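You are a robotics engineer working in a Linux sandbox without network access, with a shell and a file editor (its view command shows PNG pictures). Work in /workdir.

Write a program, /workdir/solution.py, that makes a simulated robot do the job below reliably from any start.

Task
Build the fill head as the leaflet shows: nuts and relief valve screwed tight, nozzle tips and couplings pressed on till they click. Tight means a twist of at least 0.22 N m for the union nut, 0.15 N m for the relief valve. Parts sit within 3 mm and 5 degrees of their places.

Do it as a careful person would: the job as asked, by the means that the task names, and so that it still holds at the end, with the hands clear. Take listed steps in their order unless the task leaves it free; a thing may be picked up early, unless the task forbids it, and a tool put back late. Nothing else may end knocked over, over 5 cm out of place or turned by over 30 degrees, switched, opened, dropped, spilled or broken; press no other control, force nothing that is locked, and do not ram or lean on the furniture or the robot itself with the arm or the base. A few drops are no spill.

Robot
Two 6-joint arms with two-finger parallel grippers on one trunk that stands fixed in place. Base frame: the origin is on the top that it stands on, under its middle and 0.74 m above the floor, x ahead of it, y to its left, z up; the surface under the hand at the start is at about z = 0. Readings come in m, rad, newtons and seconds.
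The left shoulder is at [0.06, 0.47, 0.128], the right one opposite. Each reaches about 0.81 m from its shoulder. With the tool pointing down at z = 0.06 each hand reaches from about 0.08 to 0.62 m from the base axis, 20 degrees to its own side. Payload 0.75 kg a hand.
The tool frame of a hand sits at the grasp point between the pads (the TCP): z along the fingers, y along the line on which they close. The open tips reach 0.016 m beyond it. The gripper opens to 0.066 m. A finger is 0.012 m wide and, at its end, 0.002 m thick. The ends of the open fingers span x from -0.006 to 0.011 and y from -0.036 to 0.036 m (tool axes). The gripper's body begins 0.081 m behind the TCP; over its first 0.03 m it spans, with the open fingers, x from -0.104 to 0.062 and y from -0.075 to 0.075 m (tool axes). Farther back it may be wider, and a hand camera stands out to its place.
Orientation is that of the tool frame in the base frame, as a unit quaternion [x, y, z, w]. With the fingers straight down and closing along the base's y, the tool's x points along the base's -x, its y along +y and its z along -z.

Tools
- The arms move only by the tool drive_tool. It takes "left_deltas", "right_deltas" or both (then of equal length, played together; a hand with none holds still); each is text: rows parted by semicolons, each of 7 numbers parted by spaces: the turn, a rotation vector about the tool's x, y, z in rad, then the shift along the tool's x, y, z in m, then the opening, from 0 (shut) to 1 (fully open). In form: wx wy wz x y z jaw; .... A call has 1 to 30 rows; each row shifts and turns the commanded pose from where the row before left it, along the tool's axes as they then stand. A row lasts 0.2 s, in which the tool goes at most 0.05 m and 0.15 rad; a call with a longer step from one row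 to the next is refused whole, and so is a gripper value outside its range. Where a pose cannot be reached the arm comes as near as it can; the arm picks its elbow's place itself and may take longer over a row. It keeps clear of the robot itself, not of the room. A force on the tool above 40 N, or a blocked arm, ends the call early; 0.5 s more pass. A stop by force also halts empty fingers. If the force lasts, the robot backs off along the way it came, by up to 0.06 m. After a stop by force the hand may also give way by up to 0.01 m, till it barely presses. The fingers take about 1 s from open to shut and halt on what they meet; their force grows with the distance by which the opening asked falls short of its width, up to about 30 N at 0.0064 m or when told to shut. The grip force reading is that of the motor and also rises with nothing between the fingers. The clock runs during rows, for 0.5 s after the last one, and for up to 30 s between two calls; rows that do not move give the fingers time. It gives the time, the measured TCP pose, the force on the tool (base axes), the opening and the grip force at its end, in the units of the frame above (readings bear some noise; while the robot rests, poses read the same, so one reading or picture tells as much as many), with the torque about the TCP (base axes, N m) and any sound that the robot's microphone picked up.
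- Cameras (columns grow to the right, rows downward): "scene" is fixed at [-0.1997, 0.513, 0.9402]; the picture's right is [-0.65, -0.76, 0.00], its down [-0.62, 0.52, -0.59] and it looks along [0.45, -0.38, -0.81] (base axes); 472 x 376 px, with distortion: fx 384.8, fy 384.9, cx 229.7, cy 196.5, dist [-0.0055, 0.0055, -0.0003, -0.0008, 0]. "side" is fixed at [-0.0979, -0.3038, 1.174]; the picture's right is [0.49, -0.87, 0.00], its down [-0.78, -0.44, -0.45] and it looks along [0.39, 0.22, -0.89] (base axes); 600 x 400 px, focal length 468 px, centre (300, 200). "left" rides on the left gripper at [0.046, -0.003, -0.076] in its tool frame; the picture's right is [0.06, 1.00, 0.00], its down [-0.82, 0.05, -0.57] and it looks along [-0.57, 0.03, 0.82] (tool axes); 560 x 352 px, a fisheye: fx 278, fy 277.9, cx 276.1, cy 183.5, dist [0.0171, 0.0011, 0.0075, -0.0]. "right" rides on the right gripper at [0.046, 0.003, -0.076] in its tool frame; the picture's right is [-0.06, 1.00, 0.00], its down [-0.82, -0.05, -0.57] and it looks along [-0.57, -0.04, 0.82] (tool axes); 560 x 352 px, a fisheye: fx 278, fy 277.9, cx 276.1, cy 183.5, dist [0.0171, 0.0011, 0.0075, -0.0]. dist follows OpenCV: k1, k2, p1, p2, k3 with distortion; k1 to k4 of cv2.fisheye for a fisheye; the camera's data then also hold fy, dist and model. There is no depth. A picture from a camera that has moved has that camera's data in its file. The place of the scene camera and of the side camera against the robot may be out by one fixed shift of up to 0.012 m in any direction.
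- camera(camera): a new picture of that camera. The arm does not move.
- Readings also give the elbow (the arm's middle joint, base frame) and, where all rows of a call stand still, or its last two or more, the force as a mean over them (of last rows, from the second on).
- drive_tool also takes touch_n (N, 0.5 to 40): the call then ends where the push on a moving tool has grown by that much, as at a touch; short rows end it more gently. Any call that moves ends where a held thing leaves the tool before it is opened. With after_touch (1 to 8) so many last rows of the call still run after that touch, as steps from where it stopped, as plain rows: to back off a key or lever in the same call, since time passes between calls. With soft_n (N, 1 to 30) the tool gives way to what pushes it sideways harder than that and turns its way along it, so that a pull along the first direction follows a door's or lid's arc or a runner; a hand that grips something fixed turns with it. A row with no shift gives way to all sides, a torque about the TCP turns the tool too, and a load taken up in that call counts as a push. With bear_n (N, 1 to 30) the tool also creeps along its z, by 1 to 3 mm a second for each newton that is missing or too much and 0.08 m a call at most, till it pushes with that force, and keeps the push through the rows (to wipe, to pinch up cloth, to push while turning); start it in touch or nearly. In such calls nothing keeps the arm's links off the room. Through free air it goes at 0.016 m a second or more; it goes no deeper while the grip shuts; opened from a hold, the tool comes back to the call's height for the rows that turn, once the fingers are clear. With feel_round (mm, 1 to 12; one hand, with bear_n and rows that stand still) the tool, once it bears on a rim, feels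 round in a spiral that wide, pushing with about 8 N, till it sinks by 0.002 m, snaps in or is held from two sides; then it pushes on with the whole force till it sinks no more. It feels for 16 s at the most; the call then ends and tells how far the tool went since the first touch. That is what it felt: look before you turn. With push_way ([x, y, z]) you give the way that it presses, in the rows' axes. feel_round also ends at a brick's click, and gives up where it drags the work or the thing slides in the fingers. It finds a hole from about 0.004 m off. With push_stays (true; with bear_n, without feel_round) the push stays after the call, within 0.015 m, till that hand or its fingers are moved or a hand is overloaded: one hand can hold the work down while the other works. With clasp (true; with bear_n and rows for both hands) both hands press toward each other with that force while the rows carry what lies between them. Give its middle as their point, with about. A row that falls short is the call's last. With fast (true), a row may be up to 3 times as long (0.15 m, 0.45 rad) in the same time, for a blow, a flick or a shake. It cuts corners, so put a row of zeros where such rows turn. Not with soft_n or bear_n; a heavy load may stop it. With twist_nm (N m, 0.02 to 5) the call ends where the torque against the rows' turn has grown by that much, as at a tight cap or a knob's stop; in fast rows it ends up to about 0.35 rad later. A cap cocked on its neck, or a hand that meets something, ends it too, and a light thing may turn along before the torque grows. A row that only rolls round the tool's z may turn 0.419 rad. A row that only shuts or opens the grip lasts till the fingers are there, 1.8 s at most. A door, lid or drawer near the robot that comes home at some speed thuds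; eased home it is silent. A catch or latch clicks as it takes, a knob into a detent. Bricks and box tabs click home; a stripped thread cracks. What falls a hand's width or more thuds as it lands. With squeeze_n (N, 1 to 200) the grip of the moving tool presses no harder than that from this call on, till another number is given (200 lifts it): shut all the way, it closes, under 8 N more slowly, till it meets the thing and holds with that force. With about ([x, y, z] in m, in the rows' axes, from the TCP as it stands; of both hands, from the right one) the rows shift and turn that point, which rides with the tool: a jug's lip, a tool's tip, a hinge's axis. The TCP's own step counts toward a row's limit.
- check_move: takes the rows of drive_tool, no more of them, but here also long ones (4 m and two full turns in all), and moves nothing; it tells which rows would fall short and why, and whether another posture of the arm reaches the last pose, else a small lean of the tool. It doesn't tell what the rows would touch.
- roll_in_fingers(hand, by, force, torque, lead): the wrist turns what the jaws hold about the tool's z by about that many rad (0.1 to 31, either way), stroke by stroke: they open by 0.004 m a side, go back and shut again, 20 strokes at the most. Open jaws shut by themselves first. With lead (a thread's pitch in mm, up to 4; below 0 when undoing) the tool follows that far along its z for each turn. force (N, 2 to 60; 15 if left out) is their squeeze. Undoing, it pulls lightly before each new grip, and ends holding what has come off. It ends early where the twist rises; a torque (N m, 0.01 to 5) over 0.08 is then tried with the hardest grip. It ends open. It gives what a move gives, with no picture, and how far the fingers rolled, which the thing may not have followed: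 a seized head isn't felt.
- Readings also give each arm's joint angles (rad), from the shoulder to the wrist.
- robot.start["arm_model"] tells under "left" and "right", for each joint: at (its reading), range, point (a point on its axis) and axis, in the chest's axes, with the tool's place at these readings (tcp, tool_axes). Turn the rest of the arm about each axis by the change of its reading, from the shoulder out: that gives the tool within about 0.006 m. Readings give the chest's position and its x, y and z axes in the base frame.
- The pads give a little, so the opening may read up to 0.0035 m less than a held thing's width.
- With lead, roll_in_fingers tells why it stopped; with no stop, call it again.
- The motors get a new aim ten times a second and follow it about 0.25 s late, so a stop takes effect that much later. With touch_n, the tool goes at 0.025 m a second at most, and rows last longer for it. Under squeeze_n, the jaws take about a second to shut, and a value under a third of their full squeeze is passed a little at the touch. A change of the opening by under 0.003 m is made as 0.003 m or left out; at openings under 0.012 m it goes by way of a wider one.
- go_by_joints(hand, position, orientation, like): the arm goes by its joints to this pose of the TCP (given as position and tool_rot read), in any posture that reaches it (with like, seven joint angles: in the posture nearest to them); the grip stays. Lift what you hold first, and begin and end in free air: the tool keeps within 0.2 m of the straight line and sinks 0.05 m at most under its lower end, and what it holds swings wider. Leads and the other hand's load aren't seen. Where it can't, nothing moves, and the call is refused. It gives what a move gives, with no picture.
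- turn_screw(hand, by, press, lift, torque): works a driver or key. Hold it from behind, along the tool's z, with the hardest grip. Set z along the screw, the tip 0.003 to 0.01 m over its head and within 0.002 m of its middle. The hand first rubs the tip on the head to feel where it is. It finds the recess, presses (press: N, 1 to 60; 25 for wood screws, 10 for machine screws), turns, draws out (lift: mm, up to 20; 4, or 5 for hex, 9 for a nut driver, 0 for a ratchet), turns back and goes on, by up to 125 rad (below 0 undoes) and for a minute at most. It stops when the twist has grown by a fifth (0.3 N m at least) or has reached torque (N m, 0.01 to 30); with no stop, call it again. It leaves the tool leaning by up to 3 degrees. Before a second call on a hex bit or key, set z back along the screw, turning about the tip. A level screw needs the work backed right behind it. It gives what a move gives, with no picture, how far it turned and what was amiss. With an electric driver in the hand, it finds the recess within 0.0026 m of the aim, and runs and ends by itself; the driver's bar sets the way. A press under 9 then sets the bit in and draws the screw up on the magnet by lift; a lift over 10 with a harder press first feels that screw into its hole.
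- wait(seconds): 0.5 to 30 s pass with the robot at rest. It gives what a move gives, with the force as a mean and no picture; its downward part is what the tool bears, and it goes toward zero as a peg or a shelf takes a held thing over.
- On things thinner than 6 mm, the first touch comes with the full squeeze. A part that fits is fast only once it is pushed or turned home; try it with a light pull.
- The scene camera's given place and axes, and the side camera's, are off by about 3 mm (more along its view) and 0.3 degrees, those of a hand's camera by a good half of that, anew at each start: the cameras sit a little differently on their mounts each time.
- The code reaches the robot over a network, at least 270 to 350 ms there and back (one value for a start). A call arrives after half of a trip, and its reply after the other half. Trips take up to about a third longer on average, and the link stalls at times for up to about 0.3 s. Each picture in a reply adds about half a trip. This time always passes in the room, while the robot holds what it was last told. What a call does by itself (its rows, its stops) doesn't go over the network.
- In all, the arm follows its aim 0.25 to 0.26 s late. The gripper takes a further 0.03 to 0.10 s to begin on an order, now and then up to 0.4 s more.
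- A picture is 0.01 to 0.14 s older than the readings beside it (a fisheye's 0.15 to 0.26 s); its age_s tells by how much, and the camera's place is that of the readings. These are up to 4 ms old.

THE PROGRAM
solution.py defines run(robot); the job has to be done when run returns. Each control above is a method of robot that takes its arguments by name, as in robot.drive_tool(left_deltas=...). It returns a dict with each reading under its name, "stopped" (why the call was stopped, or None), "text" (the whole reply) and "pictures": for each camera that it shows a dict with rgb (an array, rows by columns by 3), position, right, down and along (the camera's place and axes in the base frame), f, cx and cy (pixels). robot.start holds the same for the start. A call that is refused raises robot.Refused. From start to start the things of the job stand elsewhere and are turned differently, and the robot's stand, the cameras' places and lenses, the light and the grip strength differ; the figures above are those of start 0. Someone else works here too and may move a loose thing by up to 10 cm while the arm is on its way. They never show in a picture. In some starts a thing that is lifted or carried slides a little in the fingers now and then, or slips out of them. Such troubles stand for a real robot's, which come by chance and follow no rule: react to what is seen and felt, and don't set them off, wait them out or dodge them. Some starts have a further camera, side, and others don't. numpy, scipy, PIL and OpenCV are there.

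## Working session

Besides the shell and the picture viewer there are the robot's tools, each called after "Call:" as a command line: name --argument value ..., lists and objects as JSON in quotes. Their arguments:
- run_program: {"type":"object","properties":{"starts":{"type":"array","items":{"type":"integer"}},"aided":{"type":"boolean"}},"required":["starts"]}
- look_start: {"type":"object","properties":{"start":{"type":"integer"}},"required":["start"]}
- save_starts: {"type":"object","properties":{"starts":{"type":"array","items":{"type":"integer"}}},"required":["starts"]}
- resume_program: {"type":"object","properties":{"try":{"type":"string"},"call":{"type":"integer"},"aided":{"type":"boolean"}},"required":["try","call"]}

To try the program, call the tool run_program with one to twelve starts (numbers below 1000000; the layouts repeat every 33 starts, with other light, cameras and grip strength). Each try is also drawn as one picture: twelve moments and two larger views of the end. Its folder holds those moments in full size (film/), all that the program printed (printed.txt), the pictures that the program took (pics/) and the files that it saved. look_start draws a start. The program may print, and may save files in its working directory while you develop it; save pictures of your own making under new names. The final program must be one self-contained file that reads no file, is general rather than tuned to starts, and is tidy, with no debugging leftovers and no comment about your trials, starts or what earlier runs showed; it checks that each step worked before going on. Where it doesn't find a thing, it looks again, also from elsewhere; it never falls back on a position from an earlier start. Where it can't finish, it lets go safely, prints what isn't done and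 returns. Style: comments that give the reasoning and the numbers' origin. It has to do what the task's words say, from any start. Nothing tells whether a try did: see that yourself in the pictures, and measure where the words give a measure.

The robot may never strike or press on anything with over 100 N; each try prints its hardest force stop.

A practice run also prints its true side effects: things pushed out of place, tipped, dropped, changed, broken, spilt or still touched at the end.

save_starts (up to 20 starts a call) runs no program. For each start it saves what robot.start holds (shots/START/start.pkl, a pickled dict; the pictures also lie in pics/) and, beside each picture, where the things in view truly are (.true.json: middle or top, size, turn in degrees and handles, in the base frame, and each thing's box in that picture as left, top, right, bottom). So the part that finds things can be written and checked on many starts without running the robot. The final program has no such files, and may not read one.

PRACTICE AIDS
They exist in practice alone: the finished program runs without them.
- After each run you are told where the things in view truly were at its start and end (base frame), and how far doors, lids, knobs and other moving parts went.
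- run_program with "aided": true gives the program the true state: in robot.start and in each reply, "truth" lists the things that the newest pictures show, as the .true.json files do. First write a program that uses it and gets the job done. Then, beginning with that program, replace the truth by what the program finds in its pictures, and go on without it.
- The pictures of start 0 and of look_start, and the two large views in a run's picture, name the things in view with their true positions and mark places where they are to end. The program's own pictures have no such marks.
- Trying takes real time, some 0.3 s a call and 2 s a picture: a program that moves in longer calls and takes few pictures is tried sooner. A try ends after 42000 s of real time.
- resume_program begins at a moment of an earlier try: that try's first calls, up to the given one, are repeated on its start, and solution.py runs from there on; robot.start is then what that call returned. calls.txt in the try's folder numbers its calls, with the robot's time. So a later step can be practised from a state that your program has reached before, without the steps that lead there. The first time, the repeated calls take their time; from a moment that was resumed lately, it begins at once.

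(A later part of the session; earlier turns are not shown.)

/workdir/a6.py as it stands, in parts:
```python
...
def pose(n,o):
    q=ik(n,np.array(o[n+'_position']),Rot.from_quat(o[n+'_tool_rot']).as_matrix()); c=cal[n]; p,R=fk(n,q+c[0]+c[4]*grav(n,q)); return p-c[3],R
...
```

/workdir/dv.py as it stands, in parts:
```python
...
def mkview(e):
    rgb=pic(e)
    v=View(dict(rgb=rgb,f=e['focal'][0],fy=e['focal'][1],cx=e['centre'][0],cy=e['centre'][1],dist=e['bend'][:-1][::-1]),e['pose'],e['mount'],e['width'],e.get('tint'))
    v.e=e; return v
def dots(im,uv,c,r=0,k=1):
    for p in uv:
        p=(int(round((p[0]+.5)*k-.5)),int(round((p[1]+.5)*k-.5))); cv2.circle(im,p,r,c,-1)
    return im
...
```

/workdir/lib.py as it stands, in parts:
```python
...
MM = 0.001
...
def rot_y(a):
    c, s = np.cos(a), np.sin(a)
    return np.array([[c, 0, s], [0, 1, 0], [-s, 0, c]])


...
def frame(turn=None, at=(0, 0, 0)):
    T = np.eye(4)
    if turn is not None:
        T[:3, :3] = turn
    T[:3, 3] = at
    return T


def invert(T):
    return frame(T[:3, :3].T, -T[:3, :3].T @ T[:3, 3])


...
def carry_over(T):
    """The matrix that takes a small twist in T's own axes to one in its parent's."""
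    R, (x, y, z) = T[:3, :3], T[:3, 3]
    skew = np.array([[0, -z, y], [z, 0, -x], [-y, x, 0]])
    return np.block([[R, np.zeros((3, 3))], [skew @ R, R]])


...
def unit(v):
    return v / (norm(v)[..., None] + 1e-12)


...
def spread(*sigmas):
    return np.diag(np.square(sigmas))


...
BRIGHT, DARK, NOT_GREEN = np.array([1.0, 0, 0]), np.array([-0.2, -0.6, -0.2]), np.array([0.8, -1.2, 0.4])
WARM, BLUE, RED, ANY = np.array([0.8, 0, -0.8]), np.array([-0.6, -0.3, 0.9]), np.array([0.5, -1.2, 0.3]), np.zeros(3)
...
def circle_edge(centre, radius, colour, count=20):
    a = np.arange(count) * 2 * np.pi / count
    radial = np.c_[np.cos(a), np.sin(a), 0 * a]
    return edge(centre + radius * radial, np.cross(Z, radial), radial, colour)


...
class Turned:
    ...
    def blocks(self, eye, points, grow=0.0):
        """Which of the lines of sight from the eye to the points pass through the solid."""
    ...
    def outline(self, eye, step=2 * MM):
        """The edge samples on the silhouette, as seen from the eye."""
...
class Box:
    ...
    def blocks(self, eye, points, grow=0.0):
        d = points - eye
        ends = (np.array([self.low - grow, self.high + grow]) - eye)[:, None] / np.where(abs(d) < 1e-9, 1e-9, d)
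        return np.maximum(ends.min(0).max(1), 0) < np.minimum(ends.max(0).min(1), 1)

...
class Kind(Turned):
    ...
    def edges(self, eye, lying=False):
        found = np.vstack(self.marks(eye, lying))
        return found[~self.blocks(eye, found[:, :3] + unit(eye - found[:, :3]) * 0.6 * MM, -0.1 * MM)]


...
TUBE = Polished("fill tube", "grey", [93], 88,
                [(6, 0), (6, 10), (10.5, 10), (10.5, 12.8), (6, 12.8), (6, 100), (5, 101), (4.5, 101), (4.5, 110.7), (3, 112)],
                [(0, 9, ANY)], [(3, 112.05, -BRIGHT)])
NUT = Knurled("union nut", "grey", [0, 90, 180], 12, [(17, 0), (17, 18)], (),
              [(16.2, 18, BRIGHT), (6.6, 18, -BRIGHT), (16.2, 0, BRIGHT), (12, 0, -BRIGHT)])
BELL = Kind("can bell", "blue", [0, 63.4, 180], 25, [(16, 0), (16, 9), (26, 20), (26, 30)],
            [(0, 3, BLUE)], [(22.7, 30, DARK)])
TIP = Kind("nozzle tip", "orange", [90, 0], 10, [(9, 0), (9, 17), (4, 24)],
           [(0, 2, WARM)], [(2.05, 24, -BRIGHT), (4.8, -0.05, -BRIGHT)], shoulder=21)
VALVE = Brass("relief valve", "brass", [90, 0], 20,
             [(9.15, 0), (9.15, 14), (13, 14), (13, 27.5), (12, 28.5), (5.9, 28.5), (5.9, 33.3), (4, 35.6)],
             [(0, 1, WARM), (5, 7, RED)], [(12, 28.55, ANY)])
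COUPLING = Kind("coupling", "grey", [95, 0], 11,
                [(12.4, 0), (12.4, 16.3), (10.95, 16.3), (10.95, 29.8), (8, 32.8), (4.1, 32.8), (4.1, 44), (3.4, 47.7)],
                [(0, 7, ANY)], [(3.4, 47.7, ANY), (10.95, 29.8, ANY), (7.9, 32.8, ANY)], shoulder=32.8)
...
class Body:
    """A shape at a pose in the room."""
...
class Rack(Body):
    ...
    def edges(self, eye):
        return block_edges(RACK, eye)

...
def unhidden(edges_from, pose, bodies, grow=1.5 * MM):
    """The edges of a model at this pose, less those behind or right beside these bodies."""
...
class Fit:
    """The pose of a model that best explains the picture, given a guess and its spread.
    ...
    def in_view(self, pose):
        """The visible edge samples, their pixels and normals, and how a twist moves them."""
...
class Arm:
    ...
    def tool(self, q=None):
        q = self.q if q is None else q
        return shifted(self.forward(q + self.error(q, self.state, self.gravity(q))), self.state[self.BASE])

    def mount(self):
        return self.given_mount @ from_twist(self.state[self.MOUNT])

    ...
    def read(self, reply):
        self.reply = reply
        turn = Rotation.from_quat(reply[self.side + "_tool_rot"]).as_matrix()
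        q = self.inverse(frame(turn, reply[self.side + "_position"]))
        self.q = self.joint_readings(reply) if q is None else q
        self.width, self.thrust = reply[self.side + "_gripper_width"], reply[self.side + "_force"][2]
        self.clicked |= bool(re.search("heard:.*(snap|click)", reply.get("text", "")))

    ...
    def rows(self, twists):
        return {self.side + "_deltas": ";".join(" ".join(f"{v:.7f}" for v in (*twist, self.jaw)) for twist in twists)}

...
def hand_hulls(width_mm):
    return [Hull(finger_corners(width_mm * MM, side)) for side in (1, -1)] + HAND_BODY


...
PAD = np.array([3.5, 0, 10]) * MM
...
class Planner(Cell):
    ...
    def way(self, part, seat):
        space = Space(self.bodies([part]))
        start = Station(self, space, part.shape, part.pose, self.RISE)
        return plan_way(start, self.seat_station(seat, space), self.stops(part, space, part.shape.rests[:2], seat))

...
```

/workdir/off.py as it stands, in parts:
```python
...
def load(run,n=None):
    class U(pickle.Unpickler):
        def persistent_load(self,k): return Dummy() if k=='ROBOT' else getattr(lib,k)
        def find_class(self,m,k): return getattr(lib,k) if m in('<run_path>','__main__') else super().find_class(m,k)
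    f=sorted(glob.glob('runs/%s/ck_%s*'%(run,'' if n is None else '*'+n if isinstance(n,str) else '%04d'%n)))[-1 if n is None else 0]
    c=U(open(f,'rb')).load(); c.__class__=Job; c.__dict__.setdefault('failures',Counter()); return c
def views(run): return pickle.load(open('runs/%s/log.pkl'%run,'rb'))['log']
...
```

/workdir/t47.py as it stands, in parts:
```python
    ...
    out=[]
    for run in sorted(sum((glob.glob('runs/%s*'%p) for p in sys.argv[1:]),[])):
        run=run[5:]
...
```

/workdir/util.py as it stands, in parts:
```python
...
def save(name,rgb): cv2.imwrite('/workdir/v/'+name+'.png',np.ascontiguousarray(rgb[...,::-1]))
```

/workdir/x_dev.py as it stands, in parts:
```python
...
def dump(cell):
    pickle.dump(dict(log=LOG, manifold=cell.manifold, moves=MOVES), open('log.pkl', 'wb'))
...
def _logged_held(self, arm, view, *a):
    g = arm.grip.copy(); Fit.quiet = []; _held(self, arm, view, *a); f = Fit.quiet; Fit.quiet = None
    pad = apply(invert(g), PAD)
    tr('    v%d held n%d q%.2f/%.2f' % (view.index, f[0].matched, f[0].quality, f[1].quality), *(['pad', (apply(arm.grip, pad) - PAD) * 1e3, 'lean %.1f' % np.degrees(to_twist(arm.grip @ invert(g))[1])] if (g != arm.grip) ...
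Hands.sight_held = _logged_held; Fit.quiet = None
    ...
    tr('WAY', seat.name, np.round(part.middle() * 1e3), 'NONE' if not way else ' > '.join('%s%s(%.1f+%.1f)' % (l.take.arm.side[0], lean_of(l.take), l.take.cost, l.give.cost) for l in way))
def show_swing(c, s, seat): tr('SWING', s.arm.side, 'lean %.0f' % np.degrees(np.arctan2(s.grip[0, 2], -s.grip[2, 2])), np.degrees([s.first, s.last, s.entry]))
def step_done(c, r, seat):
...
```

```bash
cd /workdir; cat > t48.py <<'E'
# benchmark: held tubes with made-up slips
from off import *
import pickle,os,re
def cases():
    out=[]
    for run in sorted(glob.glob('runs/04[5789]*')+glob.glob('runs/050*')):
        run=run[5:]; L=views(run); last=None
        for line in open('runs/%s/trace.txt'%run):
            if m:=re.match(r'\s+v(\d+) held',line): last=(int(m[1]),'SLID' in line or 'pad' in line)
            if (m:=re.match(r'SINK fill tube (\S+) of 0.0',line)) and abs(float(m[1]))<1.2 and last and not last[1] and os.path.exists(L[last[0]]['file']):
                e=dict(L[last[0]]); e['run']=run; e['i']=last[0]; e['fits']=None; out.append(e)
    return out
if not os.path.exists('v/tubes.pkl'): pickle.dump(cases(),open('v/tubes.pkl','wb'))
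C=pickle.load(open('v/tubes.pkl','rb'))
def lean(e): return np.degrees(np.arctan2(e['grip'][0,2],-e['grip'][2,2]))
def marks(thin,rims):
    R=[circle_edge(z*MM*Z,r*MM,c,n) for r,z,c,n in rims]
    def f(eye):
        found=np.vstack([TUBE.sections[0].outline(eye)]+R)
        found=found[(abs(found[:,5])<0.99)|(np.arange(len(found))%thin==0)]
        return found[~TUBE.blocks(eye,found[:,:3]+unit(eye-found[:,:3])*0.6*MM,-0.1*MM)]
    return f
def both(v,e,grip,edges,wide=(0.15,4,4)):
    camera=invert(v.mount); fingers=[Body(h,frame()) for h in hand_hulls(round(e['width']/MM)+2)[:2]]
    carry=carry_over(invert(grip)@frame(at=PAD))
    sp=(0.01*spread(0.012,0.02,0.012,1.2*MM,0.4*MM,1.2*MM), spread(0.01,wide[0],0.01,wide[1]*MM,0.3*MM,wide[2]*MM))
    return [Fit(v,camera@grip,carry@s@carry.T,unhidden(edges,grip,fingers,0.3*MM),v.lit) for s in sp]
def slip(grip,rng,k):
    c=frame(at=PAD); ax=grip[:3,2]; lat=np.cross(Y,ax)
    a=rng.uniform(4,9)*rng.choice([-1,1])*MM
    t=[(0,a*ax),(rng.normal()*0.04,a*ax+lat*rng.normal()*1.5*MM),(rng.uniform(.04,.12)*rng.choice([-1,1]),ax*rng.normal()*1.5*MM)][k]
    return c@frame(rot_y(t[0]),t[1])@invert(c)@grip
HOLE=(3,112.05,-BRIGHT,12)
V=dict(A=(marks(1,[HOLE]),),B=(marks(3,[HOLE]),),
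 C=(marks(3,[HOLE,(5.7,100.5,ANY,16),(10.5,12.8,ANY,24)]),),
 D=(marks(3,[HOLE,(5.7,100.5,ANY,16),(4.3,111,ANY,16)]),))
if __name__=='__main__':
    print(len(C),Counter(int(round(lean(e))/5)*5 for e in C))
    for name in sys.argv[1:]:
        rng=np.random.default_rng(1); R=[]
        for e in C:
            v=mkview(e)
            for k in (-1,0,1,2):
                g=e['grip'] if k<0 else slip(e['grip'],rng,k); F=both(v,e,g,*V[name])
                err=(invert(e['grip'])@v.mount@F[1].pose)[:3,3]*1e3; e0=(invert(e['grip'])@g)[:3,3]*1e3
                R.append((k,lean(e),F[0].quality,F[1].quality,F[1].share,*err,*e0))
        pickle.dump(np.array(R),open('v/bench_%s.pkl'%name,'wb'))
E
cat > t49.py <<'E'
import pickle,sys,numpy as np
for name in sys.argv[1:]:
    R=pickle.load(open('v/bench_%s.pkl'%name,'rb'))
    for gain in (.06,.1,.15):
        took=(R[:,3]>R[:,2]+gain)&(R[:,4]>.4); err=np.where(took[:,None],R[:,5:8],R[:,8:11]); ax=abs(err[:,2])<2.5; la=np.hypot(err[:,0],err[:,1])<2.5
        print(name,gain,*['k%d took %.2f ax %.2f lat %.2f |'%(k,took[s].mean(),ax[s].mean(),la[s].mean()) for k in (-1,0,1,2) for s in [R[:,0]==k]])
    s=R[:,0]==-1; print('   q %.2f'%R[s,2].mean(),'slid right: ',*['%.2f/%.2f'%((abs(R[s,7])<2.5).mean(),(np.hypot(R[s,5],R[s,6])<2.5).mean()) for k in (-1,0,1,2) for s in [R[:,0]==k]])
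E
time (python t48.py A & sleep 20; python t48.py B; wait; python t48.py C & python t48.py D; wait); python t49.py A B C D
```

```text
139 Counter({-10: 71, -25: 27, -35: 18, -40: 6, -20: 5, -50: 5, -45: 3, -60: 1, -55: 1, 50: 1, -15: 1})
139 Counter({-10: 71, -25: 27, -35: 18, -40: 6, -20: 5, -50: 5, -45: 3, -60: 1, -55: 1, 50: 1, -15: 1})
139 Counter({-10: 71, -25: 27, -35: 18, -40: 6, -20: 5, -50: 5, -45: 3, -60: 1, -55: 1, 50: 1, -15: 1})
139 Counter({-10: 71, -25: 27, -35: 18, -40: 6, -20: 5, -50: 5, -45: 3, -60: 1, -55: 1, 50: 1, -15: 1})
A 0.06 k-1 took 0.06 ax 1.00 lat 0.99 | k0 took 0.95 ax 0.90 lat 0.40 | k1 took 0.98 ax 0.94 lat 0.41 | k2 took 0.95 ax 0.99 lat 0.47 |
A 0.1 k-1 took 0.00 ax 1.00 lat 1.00 | k0 took 0.81 ax 0.79 lat 0.53 | k1 took 0.95 ax 0.92 lat 0.42 | k2 took 0.86 ax 0.98 lat 0.44 |
A 0.15 k-1 took 0.00 ax 1.00 lat 1.00 | k0 took 0.63 ax 0.63 lat 0.69 | k1 took 0.78 ax 0.76 lat 0.49 | k2 took 0.72 ax 0.96 lat 0.38 |
   q 0.66 slid right:  0.99/0.60 0.94/0.37 0.95/0.40 0.98/0.50
B 0.06 k-1 took 0.06 ax 1.00 lat 0.99 | k0 took 0.99 ax 0.94 lat 0.30 | k1 took 1.00 ax 0.99 lat 0.35 | k2 took 0.97 ax 0.99 lat 0.38 |
B 0.1 k-1 took 0.02 ax 1.00 lat 1.00 | k0 took 0.98 ax 0.93 lat 0.31 | k1 took 0.99 ax 0.98 lat 0.35 | k2 took 0.91 ax 0.99 lat 0.35 |
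B 0.15 k-1 took 0.01 ax 1.00 lat 1.00 | k0 took 0.94 ax 0.90 lat 0.34 | k1 took 0.94 ax 0.93 lat 0.36 | k2 took 0.78 ax 0.99 lat 0.30 |
   q 0.65 slid right:  1.00/0.52 0.94/0.29 0.99/0.35 0.99/0.39
C 0.06 k-1 took 0.12 ax 0.99 lat 0.93 | k0 took 1.00 ax 0.94 lat 0.29 | k1 took 0.99 ax 0.95 lat 0.29 | k2 took 0.95 ax 0.97 lat 0.35 |
C 0.1 k-1 took 0.04 ax 0.99 lat 0.97 | k0 took 0.98 ax 0.93 lat 0.31 | k1 took 0.99 ax 0.95 lat 0.29 | k2 took 0.86 ax 0.97 lat 0.31 |
C 0.15 k-1 took 0.01 ax 1.00 lat 1.00 | k0 took 0.87 ax 0.83 lat 0.41 | k1 took 0.93 ax 0.89 lat 0.32 | k2 took 0.67 ax 0.98 lat 0.27 |
   q 0.59 slid right:  0.99/0.60 0.94/0.29 0.95/0.29 0.97/0.35
D 0.06 k-1 took 0.09 ax 0.99 lat 0.94 | k0 took 1.00 ax 0.96 lat 0.34 | k1 took 1.00 ax 0.96 lat 0.38 | k2 took 0.95 ax 0.99 lat 0.42 |
D 0.1 k-1 took 0.05 ax 0.99 lat 0.96 | k0 took 0.99 ax 0.96 lat 0.35 | k1 took 1.00 ax 0.96 lat 0.38 | k2 took 0.83 ax 0.99 lat 0.37 |
D 0.15 k-1 took 0.01 ax 1.00 lat 1.00 | k0 took 0.98 ax 0.95 lat 0.35 | k1 took 0.97 ax 0.95 lat 0.40 | k2 took 0.73 ax 0.99 lat 0.35 |
   q 0.60 slid right:  0.99/0.54 0.96/0.34 0.96/0.38 0.99/0.42
real	2m17.506s
user	3m49.602s
sys	0m9.226s
```

```bash
cd /workdir; cat > t50.py <<'E'
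from t48 import *
name=sys.argv[1]; rows=[]
for e in C:
    v=mkview(e); F=both(v,e,e['grip'],*V[name]); g=v.mount@F[1].pose
    d=g-e['grip']; ax=e['grip'][:3,2]; lat=np.cross(Y,ax)
    foot=d[:3,3]; top=foot+d[:3,2]*0.112
    S=F[1].covariance; lt=e['grip'][:3,:3].T@lat
    rows.append((lean(e),foot@lat*1e3,top@lat*1e3,foot@ax*1e3,foot[1]*1e3,np.sqrt(lt@S[3:,3:]@lt)*1e3,F[0].quality,F[1].quality))
R=np.array(rows)
for lo,hi in ((-18,-5),(-30,-18),(-42,-30),(-70,-42)):
    s=(R[:,0]>lo)&(R[:,0]<=hi); print(lo,hi,s.sum(),'foot lat',np.percentile(R[s,1],[10,50,90]),'top lat',np.percentile(R[s,2],[10,50,90]),'ax',np.percentile(R[s,3],[10,50,90]),'y',np.percentile(R[s,4],[10,50,90]),'sigma',np.median(R[s,5]).round(1))
bad=np.argsort(-abs(R[:,1]))[[0,4,8,12,16,24]]; ims=[]
for i in bad:
    e=C[i]; v=mkview(e); F=both(v,e,e['grip'],*V[name]); k=3; im=cv2.resize(v.rgb.astype(np.uint8),None,fx=k,fy=k,interpolation=cv2.INTER_CUBIC); raw=im.copy()
    for f,c in zip(F,((0,255,0),(255,0,0))): dots(im,f.in_view(f.pose)[1],c,1,k)
    ims+= [raw[:800,720:1000],im[:800,720:1000]]; print(e['run'],e['i'],R[i].round(2))
util.save('m',np.hstack(ims)[:, :1680] if 0 else np.vstack([np.hstack(ims[:6]),np.hstack(ims[6:])]))
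E
python t50.py B
```

```text
-18 -5 72 foot lat [-5.11 -3.49 -0.11] top lat [0.06 1.02 2.19] ax [-1.65 -0.86 -0.12] y [-0.2   0.1   0.49] sigma 0.2
-30 -18 32 foot lat [-6.   -1.95  0.12] top lat [-0.02  0.87  2.28] ax [-1.   -0.46  0.13] y [-0.14  0.08  0.41] sigma 0.2
-42 -30 20 foot lat [-0.61  0.04  0.97] top lat [-0.51  0.42  1.69] ax [-0.38 -0.09  0.22] y [-0.14 -0.    0.25] sigma 0.3
-70 -42 14 foot lat [-2.6  -1.04  1.27] top lat [0.4  1.64 3.22] ax [-0.73 -0.18  0.26] y [-0.02  0.1   0.28] sigma 1.6
050_start54 167 [-25.13  -7.     2.21  -0.67   0.04   0.21   0.59   0.6 ]
049_start41 74 [-24.74  -6.     0.5   -0.1   -0.03   0.3    0.56   0.59]
045_start25 78 [-24.9   -5.71   1.63  -0.63  -0.21   0.19   0.64   0.64]
048_start35 85 [-25.17  -5.29  -0.12   0.26   0.78   0.19   0.65   0.65]
047_start44 78 [-11.47  -5.11   1.45  -0.87  -0.03   0.18   0.73   0.65]
049_start41 87 [-11.61  -4.79   1.81  -1.36  -0.17   0.2    0.69   0.61]
```

View /workdir/v/m.png

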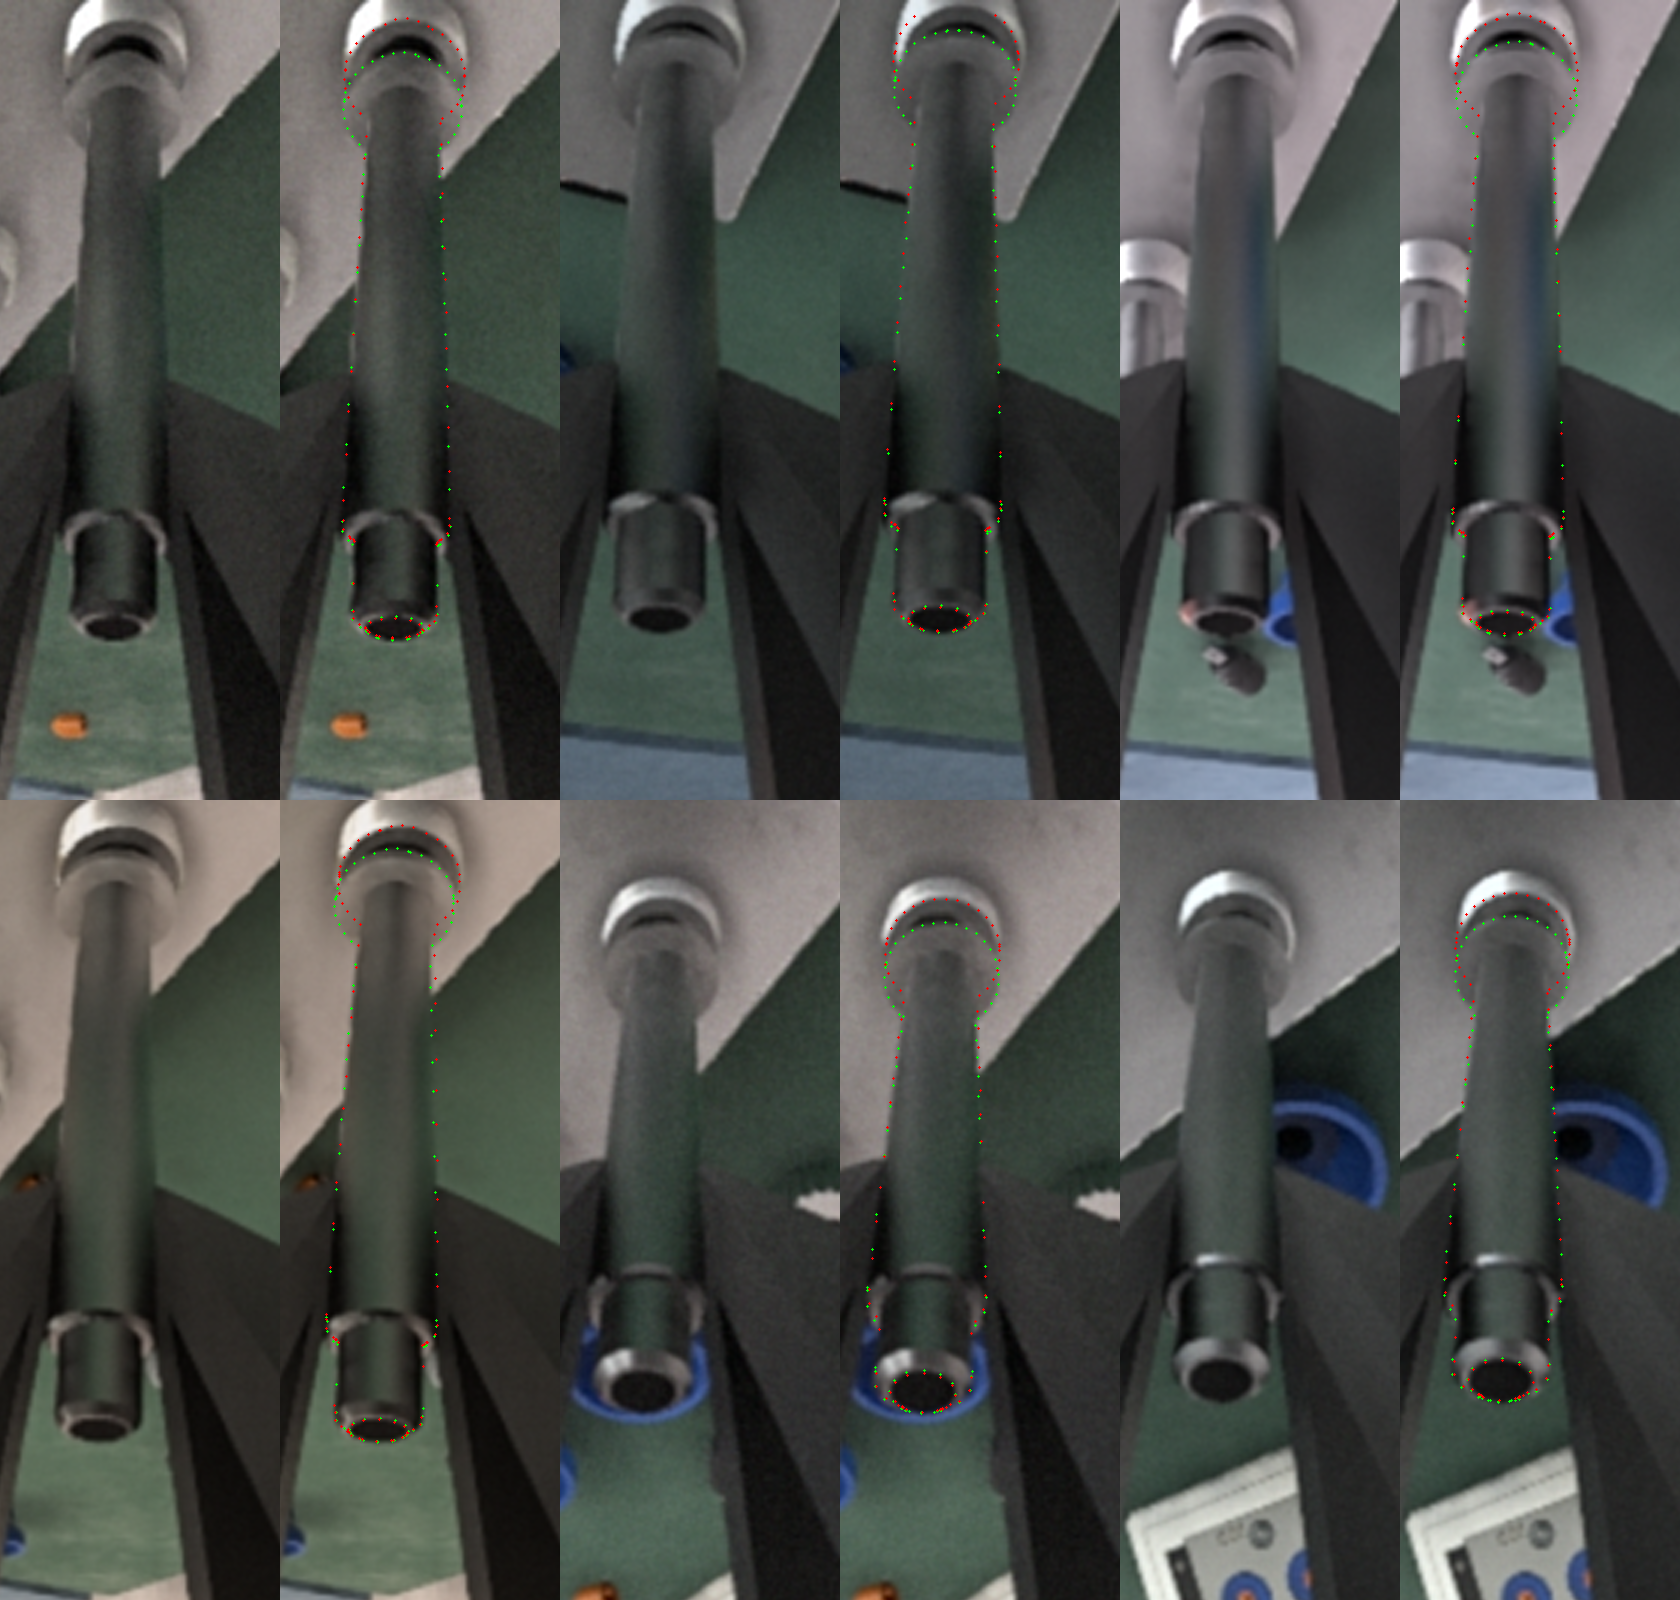

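```bash
cd /workdir; cat > t51.py <<'E'
from off import *
import re
for run in sorted(glob.glob('runs/04[35789]*')+glob.glob('runs/050*')):
    run=run[5:]; L=views(run); seq=[]; way=''
    for line in open('runs/%s/trace.txt'%run):
        line=re.sub(' +',' ',line.strip())
        if line.startswith(('WAY','DONE','TROUBLE')):
            if any('SLID' in s for s in seq) or sum(s.startswith('S') for s in seq)>1 and len(seq)>0: print(run,way[14:].split(']')[-1],'|',' '.join(seq)[:420],'=>',line[:40])
            seq=[]; way=line
        if (m:=re.match(r'v(\d+) held n\d+ (.*)',line)) and L[int(m[1])]['kind']=='fill tube' and ('pad' in line or 'SLID' in line): seq.append('v'+m[1]+m[2].replace('pad ','').replace(' lean ','L'))
        if m:=re.match(r'SINK fill tube (\S+) of',line): seq.append('S'+m[1])
E
python t51.py | grep SLID
```

```text
043_start17  l-37(1.0+0.7) | v102q0.65/0.65 [-0. 0.1 0.4]L-1.2 v103q0.48/0.64 [-0.7 0. -1.2]L1.6 SLID => DONE fill tube 4 296 781s cpu 81 mem 366
043_start21  l-37(1.0+0.9) | v66q0.72/0.72 [ 0.4 -0.2 -0.2]L-1.3 v68q0.59/0.75 [-0.6 0. -1.1]L0.7 SLID => DONE fill tube 3 209 535s cpu 26 mem 263
043_start22  l-25(0.7+0.9) | v99q0.71/0.71 [ 0. 0.5 -0.7]L0.0 v108q0.51/0.67 [ 1.2 -0. 3. ]L-0.7 SLID => TROUBLE the fill tube 4 doesn't go on < 
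043_start22  l-12(0.3+0.3) | v155q0.43/0.75 [ 4.6 0.3 23.4]L-1.1 SLID => DONE fill tube 2 470 990s cpu 56 mem 338
045_start25  l-37(1.0+0.7) | v69q0.74/0.74 [-0.2 0.5 -0.5]L-1.5 S10.7 v72q0.40/0.72 [ 1. -0. 2.9]L3.3 SLID S0.4 => DONE fill tube 4 252 593s cpu 37 mem 264
045_start27  l-12(0.3+0.3) | v114q0.45/0.72 [ 2.7 -0. 11.5]L0.4 SLID S0.5 => DONE fill tube 1 341 806s cpu 52 mem 269
045_start52  r-45(1.5+1.2) | v62q0.74/0.74 [-0.5 -0.1 0.5]L-1.1 S11.6 S11.4 S11.6 S11.4 S11.3 S11.0 v71q0.53/0.74 [-0.5 -0. -0.5]L6.6 SLID S-0.1 => DONE fill tube 4 264 578s cpu 32 mem 264
045_start52  l-37(1.0+0.8) | v75q0.66/0.66 [-0.7 -0.5 0.9]L-0.6 v77q0.49/0.64 [-0.3 0.1 0. ]L2.9 SLID S0.7 => DONE fill tube 3 305 649s cpu 34 mem 264
048_start47  l-12(0.3+0.3) | v76q0.73/0.73 [-0.2 -0. -0. ]L-0.8 v77q0.44/0.64 [-0. 0.1 4.9]L3.0 SLID S8.8 v79q0.63/0.64 [ 0.2 -0. -1.5]L-1.4 S-1.2 => DONE fill tube 1 251 574s cpu 35 mem 267
049_start99  r-52(1.8+1.4) | v65q0.61/0.61 [-1.1 0.4 0.1]L-0.5 v66q0.52/0.71 [ 1. -0.1 -1.1]L0.0 SLID S-0.1 => DONE fill tube 4 202 483s cpu 21 mem 266
049_start99  l-25(0.7+0.5) | v77q0.71/0.70 [-0.4 0.3 -0.3]L-0.1 v78q0.42/0.62 [ 1.2 -0. 1.8]L-0.2 SLID S0.3 => DONE fill tube 2 266 586s cpu 25 mem 266
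050_start53 d on the way: stopped in row 3 (right hand): the force on the tool passed its limit at 40 N (the readings are from after the stop); the commanded pose is now the measured one < travel go_to insert fit bring | v62q0.33/0.74 [ 0.9 0.7 -7.2]L5.0 SLID S14.9 v64q0.73/0.73 [ 0.8 0.1 -0.6]L-0.3 S14.0 v66q0.74/0.74 [ 0. 0. -0.7]L0.1 S13.6 v68q0.75/0.75 [-0.1 -0. -0.3]L0.1 S14.0 v70q0.73/0.73 [-0. 0.1 -0.7]L0.9 S14.0 v72q0.73/0.73 [ 0. 0. -0.2]L-0.1 S13.6 v74q0.73/0.73 [-0.2 -0. 0.1]L0.5 S14.3 v76q0.73/0.74 [ 0. -0. -0.]L0.9 S13.9 v78q0.73/0.73 [-0. -0. -0.]L0.3 S13.9 v80q0.74/0.74 [ 0. 0. -0.1]L0.4 S14.1 v82q0.72/0.72 [-0.1 -0. 0 => TROUBLE the fill tube 4 doesn't go on < 
050_start53 ll tube 4 doesn't go on < insert put_down clear_hands recover assemble | v83q0.33/0.71 [-9.8 -0.5 9.5]L-3.7 SLID S-2.2 => WAY fill tube 4 [451. 222. 65.] l-25(0.5
050_start53  l-37(1.0+1.2) | v129q0.35/0.62 [ 6.2 0.3 10.1]L-0.8 SLID S1.7 => DONE fill tube 3 415 859s cpu 42 mem 274
050_start53  l-25(0.5+0.5) | v135q0.14/0.31 SLID v136q0.27/0.47 [ 6. -0.1 14.1]L6.3 SLID v137q0.40/0.68 [5.3 0.1 6.3]L-2.4 SLID S0.5 => DONE fill tube 2 463 933s cpu 44 mem 274
050_start53  l-62(2.8+1.6) | v140q0.44/0.63 [-8.5 0.9 9.5]L-1.6 SLID v141q0.38/0.59 [ 9.2 -0.5 -10.9]L1.8 SLID S-1.7 => DONE fill tube 1 484 967s cpu 46 mem 274
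050_start54  r-62(2.9+1.5) | v64q0.56/0.61 [-2.9 -0.9 -0. ]L-0.5 v65q0.43/0.61 [ 3.4 1. -3.7]L-6.6 SLID S11.7 v67q0.59/0.69 [ 0.5 -0.1 -0.5]L-0.3 S11.0 v69q0.63/0.69 [ 0.7 0.1 -1.1]L0.2 S10.8 v71q0.68/0.68 [ 1.1 -0. -0.5]L1.0 S9.9 v73q0.60/0.63 [ 0.7 -0.1 -0.6]L0.6 S9.2 v75q0.61/0.63 [-0.1 0. 0.1]L0.9 S0.7 => TROUBLE the fill tube 4 isn't seen on it
```

```bash
cd /workdir; cat > t52.py <<'E'
# all held views: firm / sunk / swung
from off import *
import pickle,os
KINDS={k.name:k for k in (TUBE,NUT,BELL,TIP,VALVE,COUPLING)}
def three(v,e,grip,doubt=0.1):
    kind=KINDS[e['kind']]; camera=invert(v.mount); fingers=[Body(h,frame()) for h in hand_hulls(round(e['width']/MM)+2)[:2]]
    carry=carry_over(invert(grip)@frame(at=PAD)); tool=v.pose@invert(v.mount)
    base=spread(0.012,0.02,0.012,1.2*MM,0.4*MM,1.2*MM); down=np.r_[0,0,0,tool[2,:3]*[1,0,1]*8*MM]
    sp=(doubt**2*base, 0.25*base+np.outer(down,down), spread(0.01,0.15,0.01,4*MM,0.3*MM,4*MM))
    return [Fit(v,camera@grip,carry@s@carry.T,unhidden(lambda eye:kind.edges(eye,kind is TUBE),grip,fingers,0.3*MM),v.lit) for s in sp]
if __name__=='__main__':
    out=[]
    for run in sorted(sum((glob.glob('runs/%s*'%p) for p in sys.argv[2:]),[])):
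        run=run[5:]; prev=None
        for i,e in enumerate(views(run)):
            if e['kind'] and os.path.exists(e['file']):
                v=mkview(e); F=three(v,e,e['grip'],0.1 if prev==e['kind'] else 1); R=(v.pose@invert(v.mount))[:3,:3]
                d=[R@(v.mount@f.pose-e['grip'])[:3,3]*1e3 for f in F]
                out.append((run,i,e['kind'],prev!=e['kind'],[f.quality for f in F],[f.share for f in F],d))
            prev=e['kind']
    pickle.dump(out,open('v/three%s.pkl'%sys.argv[1],'wb')); print(len(out))
E
time (python t52.py 0 048 050_start5[1-4] 047_start[23] & python t52.py 1 049 050_start5[6-9] 050_start60 047_start[48]; wait)
cat > t53.py <<'E'
import pickle,numpy as np
np.set_printoptions(precision=1,suppress=True)
O=sum((pickle.load(open('v/three%d.pkl'%k,'rb')) for k in (0,1)),[])
for run,i,kind,new,q,s,d in O:
    old=q[2]>q[0]+.15 and s[2]>.4; k=2 if q[2]>q[1]+.08 else 1; now=q[k]>q[0]+.15 and s[k]>.4
    if old or now: print(run[2:].replace('start',''),i,kind[-6:],'new'*new,'%.2f %.2f %.2f'%tuple(q),'sunk',d[1],'swung',d[2],'old'*old,['','SUNK','SWUNG'][k]*now)
E
python t53.py
```

```text
1096
1223
real	3m35.565s
user	6m32.160s
sys	0m17.623s
Traceback (most recent call last):
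  File "/workdir/t53.py", line 6, in <module>
    if old or now: print(run[2:].replace('start',''),i,kind[-6:],'new'*new,'%.2f %.2f %.2f'%tuple(q),'sunk',d[1],'swung',d[2],'old'*old,['','SUNK','SWUNG'][k]*now)
                                                                                                                              ~~~~~^~~~
TypeError: can't multiply sequence by non-int of type 'numpy.bool'
```

```bash
cd /workdir; sed -i "s/'old'\*old,\['','SUNK','SWUNG'\]\[k\]\*now/'old'*int(old),['','SUNK','SWUNG'][k]*int(now)/; s/'new'\*new/'new'*int(new)/" t53.py; python t53.py | sed -E 's/ +/ /g; s/\[ /[/g'
```

```text
7_29 79 l tube 0.43 0.58 0.58 sunk [-1.2 1.8 0.3] swung [-1.2 1.9 0.1] old SUNK
7_29 80 l tube 0.43 0.57 0.58 sunk [-1.2 1.9 0.3] swung [-1.2 2. 0. ] old 
7_29 81 l tube 0.33 0.54 0.42 sunk [-1.2 3.3 0.6] swung [-1.1 2.8 -0.5] SUNK
7_29 187 on nut 0.67 0.82 0.82 sunk [0.4 0.2 1.1] swung [0.3 0.2 1. ] old SUNK
7_29 207 n bell 0.15 0.73 0.73 sunk [-0.1 -0.2 -5.2] swung [-0.2 -0.3 -5.1] old SUNK
7_30 222 le tip 0.31 0.36 0.52 sunk [-1. -0.5 0.2] swung [-0.4 -0.2 0.2] old SWUNG
7_31 123 valve 0.18 0.45 0.45 sunk [-1.4 3.4 -2.4] swung [-0.2 2.5 -0.9] old SUNK
7_31 127 valve 0.19 0.72 0.72 sunk [-0.1 0.2 -2.9] swung [-0.2 0.3 -2.8] old SUNK
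7_31 230 n bell 0.29 0.68 0.70 sunk [-0.1 -0.2 -3.7] swung [-0.3 -0.5 -3.5] old SUNK
7_31 236 n bell 0.41 0.70 0.70 sunk [-0.1 -0.3 -1.6] swung [-0.2 -0.5 -1.5] old SUNK
7_31 257 le tip 0.23 0.41 0.46 sunk [-1.8 -0.4 -0.3] swung [-3.7 -0.7 -0.5] old SUNK
7_32 152 n bell 0.27 0.79 0.79 sunk [0. -0. -3.1] swung [0.1 -0.2 -3.2] old SUNK
7_32 222 upling 0.36 0.63 0.64 sunk [-0. -0.1 0.7] swung [0. -0.2 0.6] old SUNK
8_35 75 l tube 0.31 0.48 0.61 sunk [0. 1.3 1. ] swung [-1.6 8. 1. ] old SWUNG
8_35 78 l tube 0.51 0.55 0.66 sunk [-0.7 1.6 0.2] swung [-2.1 6.3 0.4] old SWUNG
8_35 203 on nut 0.06 0.67 0.67 sunk [-0.2 0. -4.4] swung [-0.3 -0. -4.3] old SUNK
8_35 223 on nut 0.56 0.79 0.80 sunk [-0.1 -0.1 1.5] swung [0.2 -0.1 1.4] old SUNK
8_35 244 n bell 0.31 0.80 0.80 sunk [-0. -0.1 -2.6] swung [-0. -0.2 -2.5] old SUNK
8_36 345 le tip 0.50 0.69 0.70 sunk [-0.3 -0.4 0.9] swung [-0.2 -0.3 0.4] old SUNK
8_36 346 le tip 0.09 0.15 0.69 sunk [-0.7 -1.4 4.3] swung [-2.9 -5.1 4.7] old SWUNG
8_36 347 le tip 0.11 0.37 0.63 sunk [0.2 0.7 1.5] swung [-1.6 -2.6 2.1] old SWUNG
8_36 452 upling 0.44 0.62 0.67 sunk [0. -0.3 -0.4] swung [0. -0.3 0.1] old SUNK
8_37 205 le tip 0.19 0.33 0.40 sunk [-2.3 0.7 -0.5] swung [-4.4 1.4 -1. ] old 
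8_47 77 l tube 0.35 0.63 0.65 sunk [-2.3 3. -3.1] swung [-2.3 3. -3.8] old SUNK
8_47 79 l tube 0.49 0.64 0.67 sunk [1.6 -1. 1.1] swung [1.5 -0.9 2. ] old SUNK
8_47 204 on nut 0.13 0.76 0.78 sunk [-1.1 -0.5 -2.6] swung [-1.8 -0.9 -2.7] old SUNK
8_47 242 le tip 0.55 0.80 0.80 sunk [-0. -0.1 -2.3] swung [-0. -0.1 -2.3] old SUNK
8_64 58 valve 0.43 0.70 0.76 sunk [2.7 -2.3 0. ] swung [3.4 -3. -0.1] old SUNK
8_64 189 n bell 0.16 0.76 0.76 sunk [0.1 0.3 -7. ] swung [0.2 0.4 -7. ] old SUNK
8_64 252 le tip 0.29 0.42 0.45 sunk [-1.6 -0.4 -0.4] swung [-3.1 -0.7 -0.5] old 
0_51 158 n bell 0.19 0.77 0.77 sunk [0.1 0.2 -6. ] swung [0.1 0.3 -6.1] old SUNK
0_51 233 le tip 0.12 0.55 0.56 sunk [-0.7 0.4 -2. ] swung [-0.6 0.3 -2. ] old SUNK
0_51 259 upling 0.18 0.56 0.43 sunk [0.3 0. -3.5] swung [-6.4 0.6 -5.2] old SUNK
0_51 261 upling 0.20 0.38 0.45 sunk [-1.3 -0.3 -10.4] swung [0.3 -0.3 -1.4] old SUNK
0_53 62 l tube 0.28 0.70 0.74 sunk [1.3 -0. 3.9] swung [10.5 -6.7 2.9] old SUNK
0_53 64 l tube 0.46 0.71 0.73 sunk [-1.1 -1.4 -0.2] swung [-0.9 -1.6 -0.6] old SUNK
0_53 83 l tube 0.37 0.53 0.63 sunk [1.2 -1.5 -3.9] swung [1.1 -4.9 -15.8] old SWUNG
0_53 129 l tube new 0.33 0.66 0.68 sunk [2. 0.4 -11.7] swung [2.5 0.4 -11.9] old SUNK
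0_53 135 l tube 0.15 0.46 0.33 sunk [-0.4 0.4 -25.2] swung [-11.1 15.1 9.3] SUNK
0_53 136 l tube 0.19 0.65 0.28 sunk [-1.1 2.5 -22.7] swung [-1.5 3.3 -8.5] SUNK
0_53 137 l tube 0.32 0.71 0.73 sunk [1.7 -2.8 -9.1] swung [1.6 -2.6 -8.3] old SUNK
0_53 140 l tube new 0.39 0.43 0.57 sunk [1. 0.3 -12. ] swung [2.2 -1.6 -15.1] old SWUNG
0_53 141 l tube 0.46 0.55 0.63 sunk [1.1 -0.3 -0.7] swung [12.2 12.9 0.7] old SWUNG
0_53 213 on nut 0.19 0.77 0.79 sunk [-0.2 -0.1 -4.1] swung [0.8 -0.1 -4.4] old SUNK
0_53 272 le tip 0.39 0.54 0.57 sunk [-1.2 -0.7 -0.5] swung [-1.4 -0.7 -0.5] old 
0_53 289 le tip 0.56 0.80 0.85 sunk [-0.2 -0.1 -0.3] swung [-0.2 -0.2 0.1] old SUNK
0_54 64 l tube new 0.47 0.46 0.63 sunk [-0.7 0.7 2.5] swung [-2.1 -9.9 4.9] old SWUNG
0_54 65 l tube 0.47 0.62 0.65 sunk [-0.6 0.7 0.9] swung [14.9 -8.3 1.3] old SUNK
0_54 67 l tube 0.42 0.49 0.71 sunk [0.7 -0.4 0.3] swung [15.5 -10.4 3.8] old SWUNG
0_54 68 l tube 0.49 0.51 0.72 sunk [0.1 -0.1 -0. ] swung [20. -11.6 4.8] old SWUNG
0_54 69 l tube 0.49 0.57 0.78 sunk [0.3 -0.9 0.3] swung [18.7 -11.6 5.3] old SWUNG
0_54 70 l tube 0.56 0.58 0.78 sunk [0.4 -0.2 0. ] swung [17.4 -10.1 5.2] old SWUNG
0_54 71 l tube 0.51 0.57 0.71 sunk [0.2 -0.9 -0.4] swung [22.2 -14.2 6.9] old SWUNG
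0_54 73 l tube 0.54 0.58 0.71 sunk [0.9 -0.4 -0.1] swung [24. -14.2 7.7] old SWUNG
0_54 74 l tube 0.51 0.52 0.71 sunk [0.3 -0.1 0.1] swung [18.7 -10.4 6.8] old SWUNG
0_54 159 l tube 0.47 0.62 0.60 sunk [-0.3 0.7 1.1] swung [-0.3 0.6 1. ] SUNK
0_54 160 l tube 0.46 0.61 0.61 sunk [-0.2 0.8 1.1] swung [-0.3 0.8 1.1] old SUNK
0_54 161 l tube 0.47 0.62 0.63 sunk [-0. 0.9 1.1] swung [-0. 1. 1.] old 
7_42 62 l tube 0.46 0.54 0.64 sunk [-0.4 0.2 -0.5] swung [2.1 -2.4 1.8] old SWUNG
7_42 63 l tube 0.48 0.56 0.65 sunk [-0.5 0.4 -0.5] swung [1.7 -1.8 1.7] old SWUNG
7_43 277 le tip 0.37 0.52 0.54 sunk [-1.2 0.6 -0.4] swung [-0.8 0.4 -0.4] old SUNK
7_44 201 le tip 0.27 0.46 0.49 sunk [-0.3 -0.4 2.7] swung [-0.7 -0.6 4.6] old SUNK
7_44 204 le tip 0.35 0.45 0.51 sunk [-0.7 -1. 3.1] swung [-1.3 -1.7 5.8] old 
7_44 249 le tip new 0.24 0.23 0.54 sunk [0.2 0.7 -1.8] swung [0.4 1.9 2.5] old SWUNG
7_44 304 upling 0.47 0.65 0.67 sunk [0. -0. 0.5] swung [-0.1 0.1 0.5] old SUNK
7_44 309 upling 0.34 0.53 0.56 sunk [-1. -0. 0.7] swung [-1.1 0.1 0.5] old SUNK
7_44 311 upling 0.29 0.41 0.53 sunk [-0. -0.2 0.6] swung [-1. -0. 0.2] old SWUNG
9_39 198 n bell 0.61 0.84 0.85 sunk [0.4 0.6 0. ] swung [0.5 0.8 -0.1] old SUNK
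9_40 204 le tip 0.25 0.45 0.46 sunk [-1.7 -1. -0.4] swung [-2.5 -1.5 -0.5] old SUNK
9_40 217 le tip 0.20 0.45 0.49 sunk [-2. -1.1 -0.5] swung [-3.1 -1.7 -0.7] old SUNK
9_40 226 le tip 0.33 0.50 0.53 sunk [-1.3 0.8 -0.5] swung [-1.4 0.9 -0.6] old SUNK
9_40 234 le tip 0.36 0.52 0.55 sunk [-1.2 0.8 -0.3] swung [-1.3 0.9 -0.4] old SUNK
9_41 167 n bell 0.22 0.78 0.78 sunk [-0. -0.1 -3.9] swung [-0. -0.1 -3.9] old SUNK
9_41 187 le tip 0.12 0.75 0.75 sunk [-0.3 -0.7 -2.8] swung [-0.2 -0.7 -3.1] old SUNK
9_48 51 valve 0.21 0.81 0.80 sunk [0.9 -1. 0.6] swung [1. -1.1 0.4] old SUNK
9_48 218 le tip 0.17 0.43 0.46 sunk [-0.7 -0.3 -2.1] swung [-0. 0.2 -2.1] old SUNK
9_49 267 upling 0.25 0.57 0.58 sunk [0.1 -0. -2.4] swung [0.1 -0.1 -2.3] old SUNK
9_99 78 l tube 0.34 0.63 0.63 sunk [0.4 0.3 -2.3] swung [0.4 0.3 -2.3] old SUNK
0_56 200 upling 0.39 0.76 0.76 sunk [-0.1 -0.1 -1.9] swung [-0.1 -0.2 -1.9] old SUNK
0_56 205 upling 0.50 0.65 0.66 sunk [-0.1 -0.2 0.4] swung [-0.2 -0.2 0.4] old 
0_57 125 on nut 0.08 0.88 0.88 sunk [-0. -0. -2.7] swung [0.1 -0.1 -2.8] old SUNK
0_57 149 n bell 0.16 0.72 0.72 sunk [-0.1 -0.3 -7.2] swung [-0.2 -0.4 -7.1] old SUNK
0_57 208 upling 0.48 0.72 0.74 sunk [-0. -0. 0.5] swung [-0.1 0.2 0.4] old SUNK
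0_58 81 l tube 0.47 0.63 0.65 sunk [-2. 4. -1.7] swung [-2.1 4.1 -2.4] old SUNK
0_58 102 on nut 0.48 0.83 0.86 sunk [0. -0.1 -0.6] swung [-0.5 -0. -0.3] old SUNK
0_60 71 l tube 0.42 0.53 0.64 sunk [0.1 -1.5 0.8] swung [-1.7 3.9 -0.3] old SWUNG
```

```bash
cd /workdir; cat > t54.py <<'E'
from t52 import *
import re
ims=[]
for spec in sys.argv[1:]:
    run,i=spec.split(':'); i=int(i); e=views(run)[i]; v=mkview(e); F=three(v,e,e['grip']); k=2.5
    T=open('runs/%s/trace.txt'%run).read(); at=T.index('v%d held'%i); print(spec,'lean %.0f'%np.degrees(np.arctan2(e['grip'][0,2],-e['grip'][2,2])),re.findall(r'SINK fill tube (\S+)',T[at:T.index('GAUGE',at)]))
    im=cv2.resize(v.rgb.astype(np.uint8),None,fx=k,fy=k,interpolation=cv2.INTER_CUBIC); raw=im.copy()
    for f,c in zip(F[::2],((0,255,0),(255,0,0))): dots(im,f.in_view(f.pose)[1],c,1,k)
    ims+= [raw[:660,610:820],im[:660,610:820]]
util.save('m',np.vstack([np.hstack(ims[:8]),np.hstack(ims[8:])]))
E
python t54.py 047_start29:79 047_start29:81 048_start35:75 048_start35:78 050_start54:160 047_start42:62 050_start58:81 050_start60:71
```

```text
047_start29:79 lean -37 ['11.3', '0.6']
047_start29:81 lean -37 ['0.6']
048_start35:75 lean -39 ['13.1', '12.6', '2.6']
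048_start35:78 lean -44 ['12.6', '2.6']
050_start54:160 lean -36 ['8.9', '-0.2']
047_start42:62 lean -63 ['0.6']
050_start58:81 lean -11 ['1.7']
050_start60:71 lean -12 ['-1.1']
```

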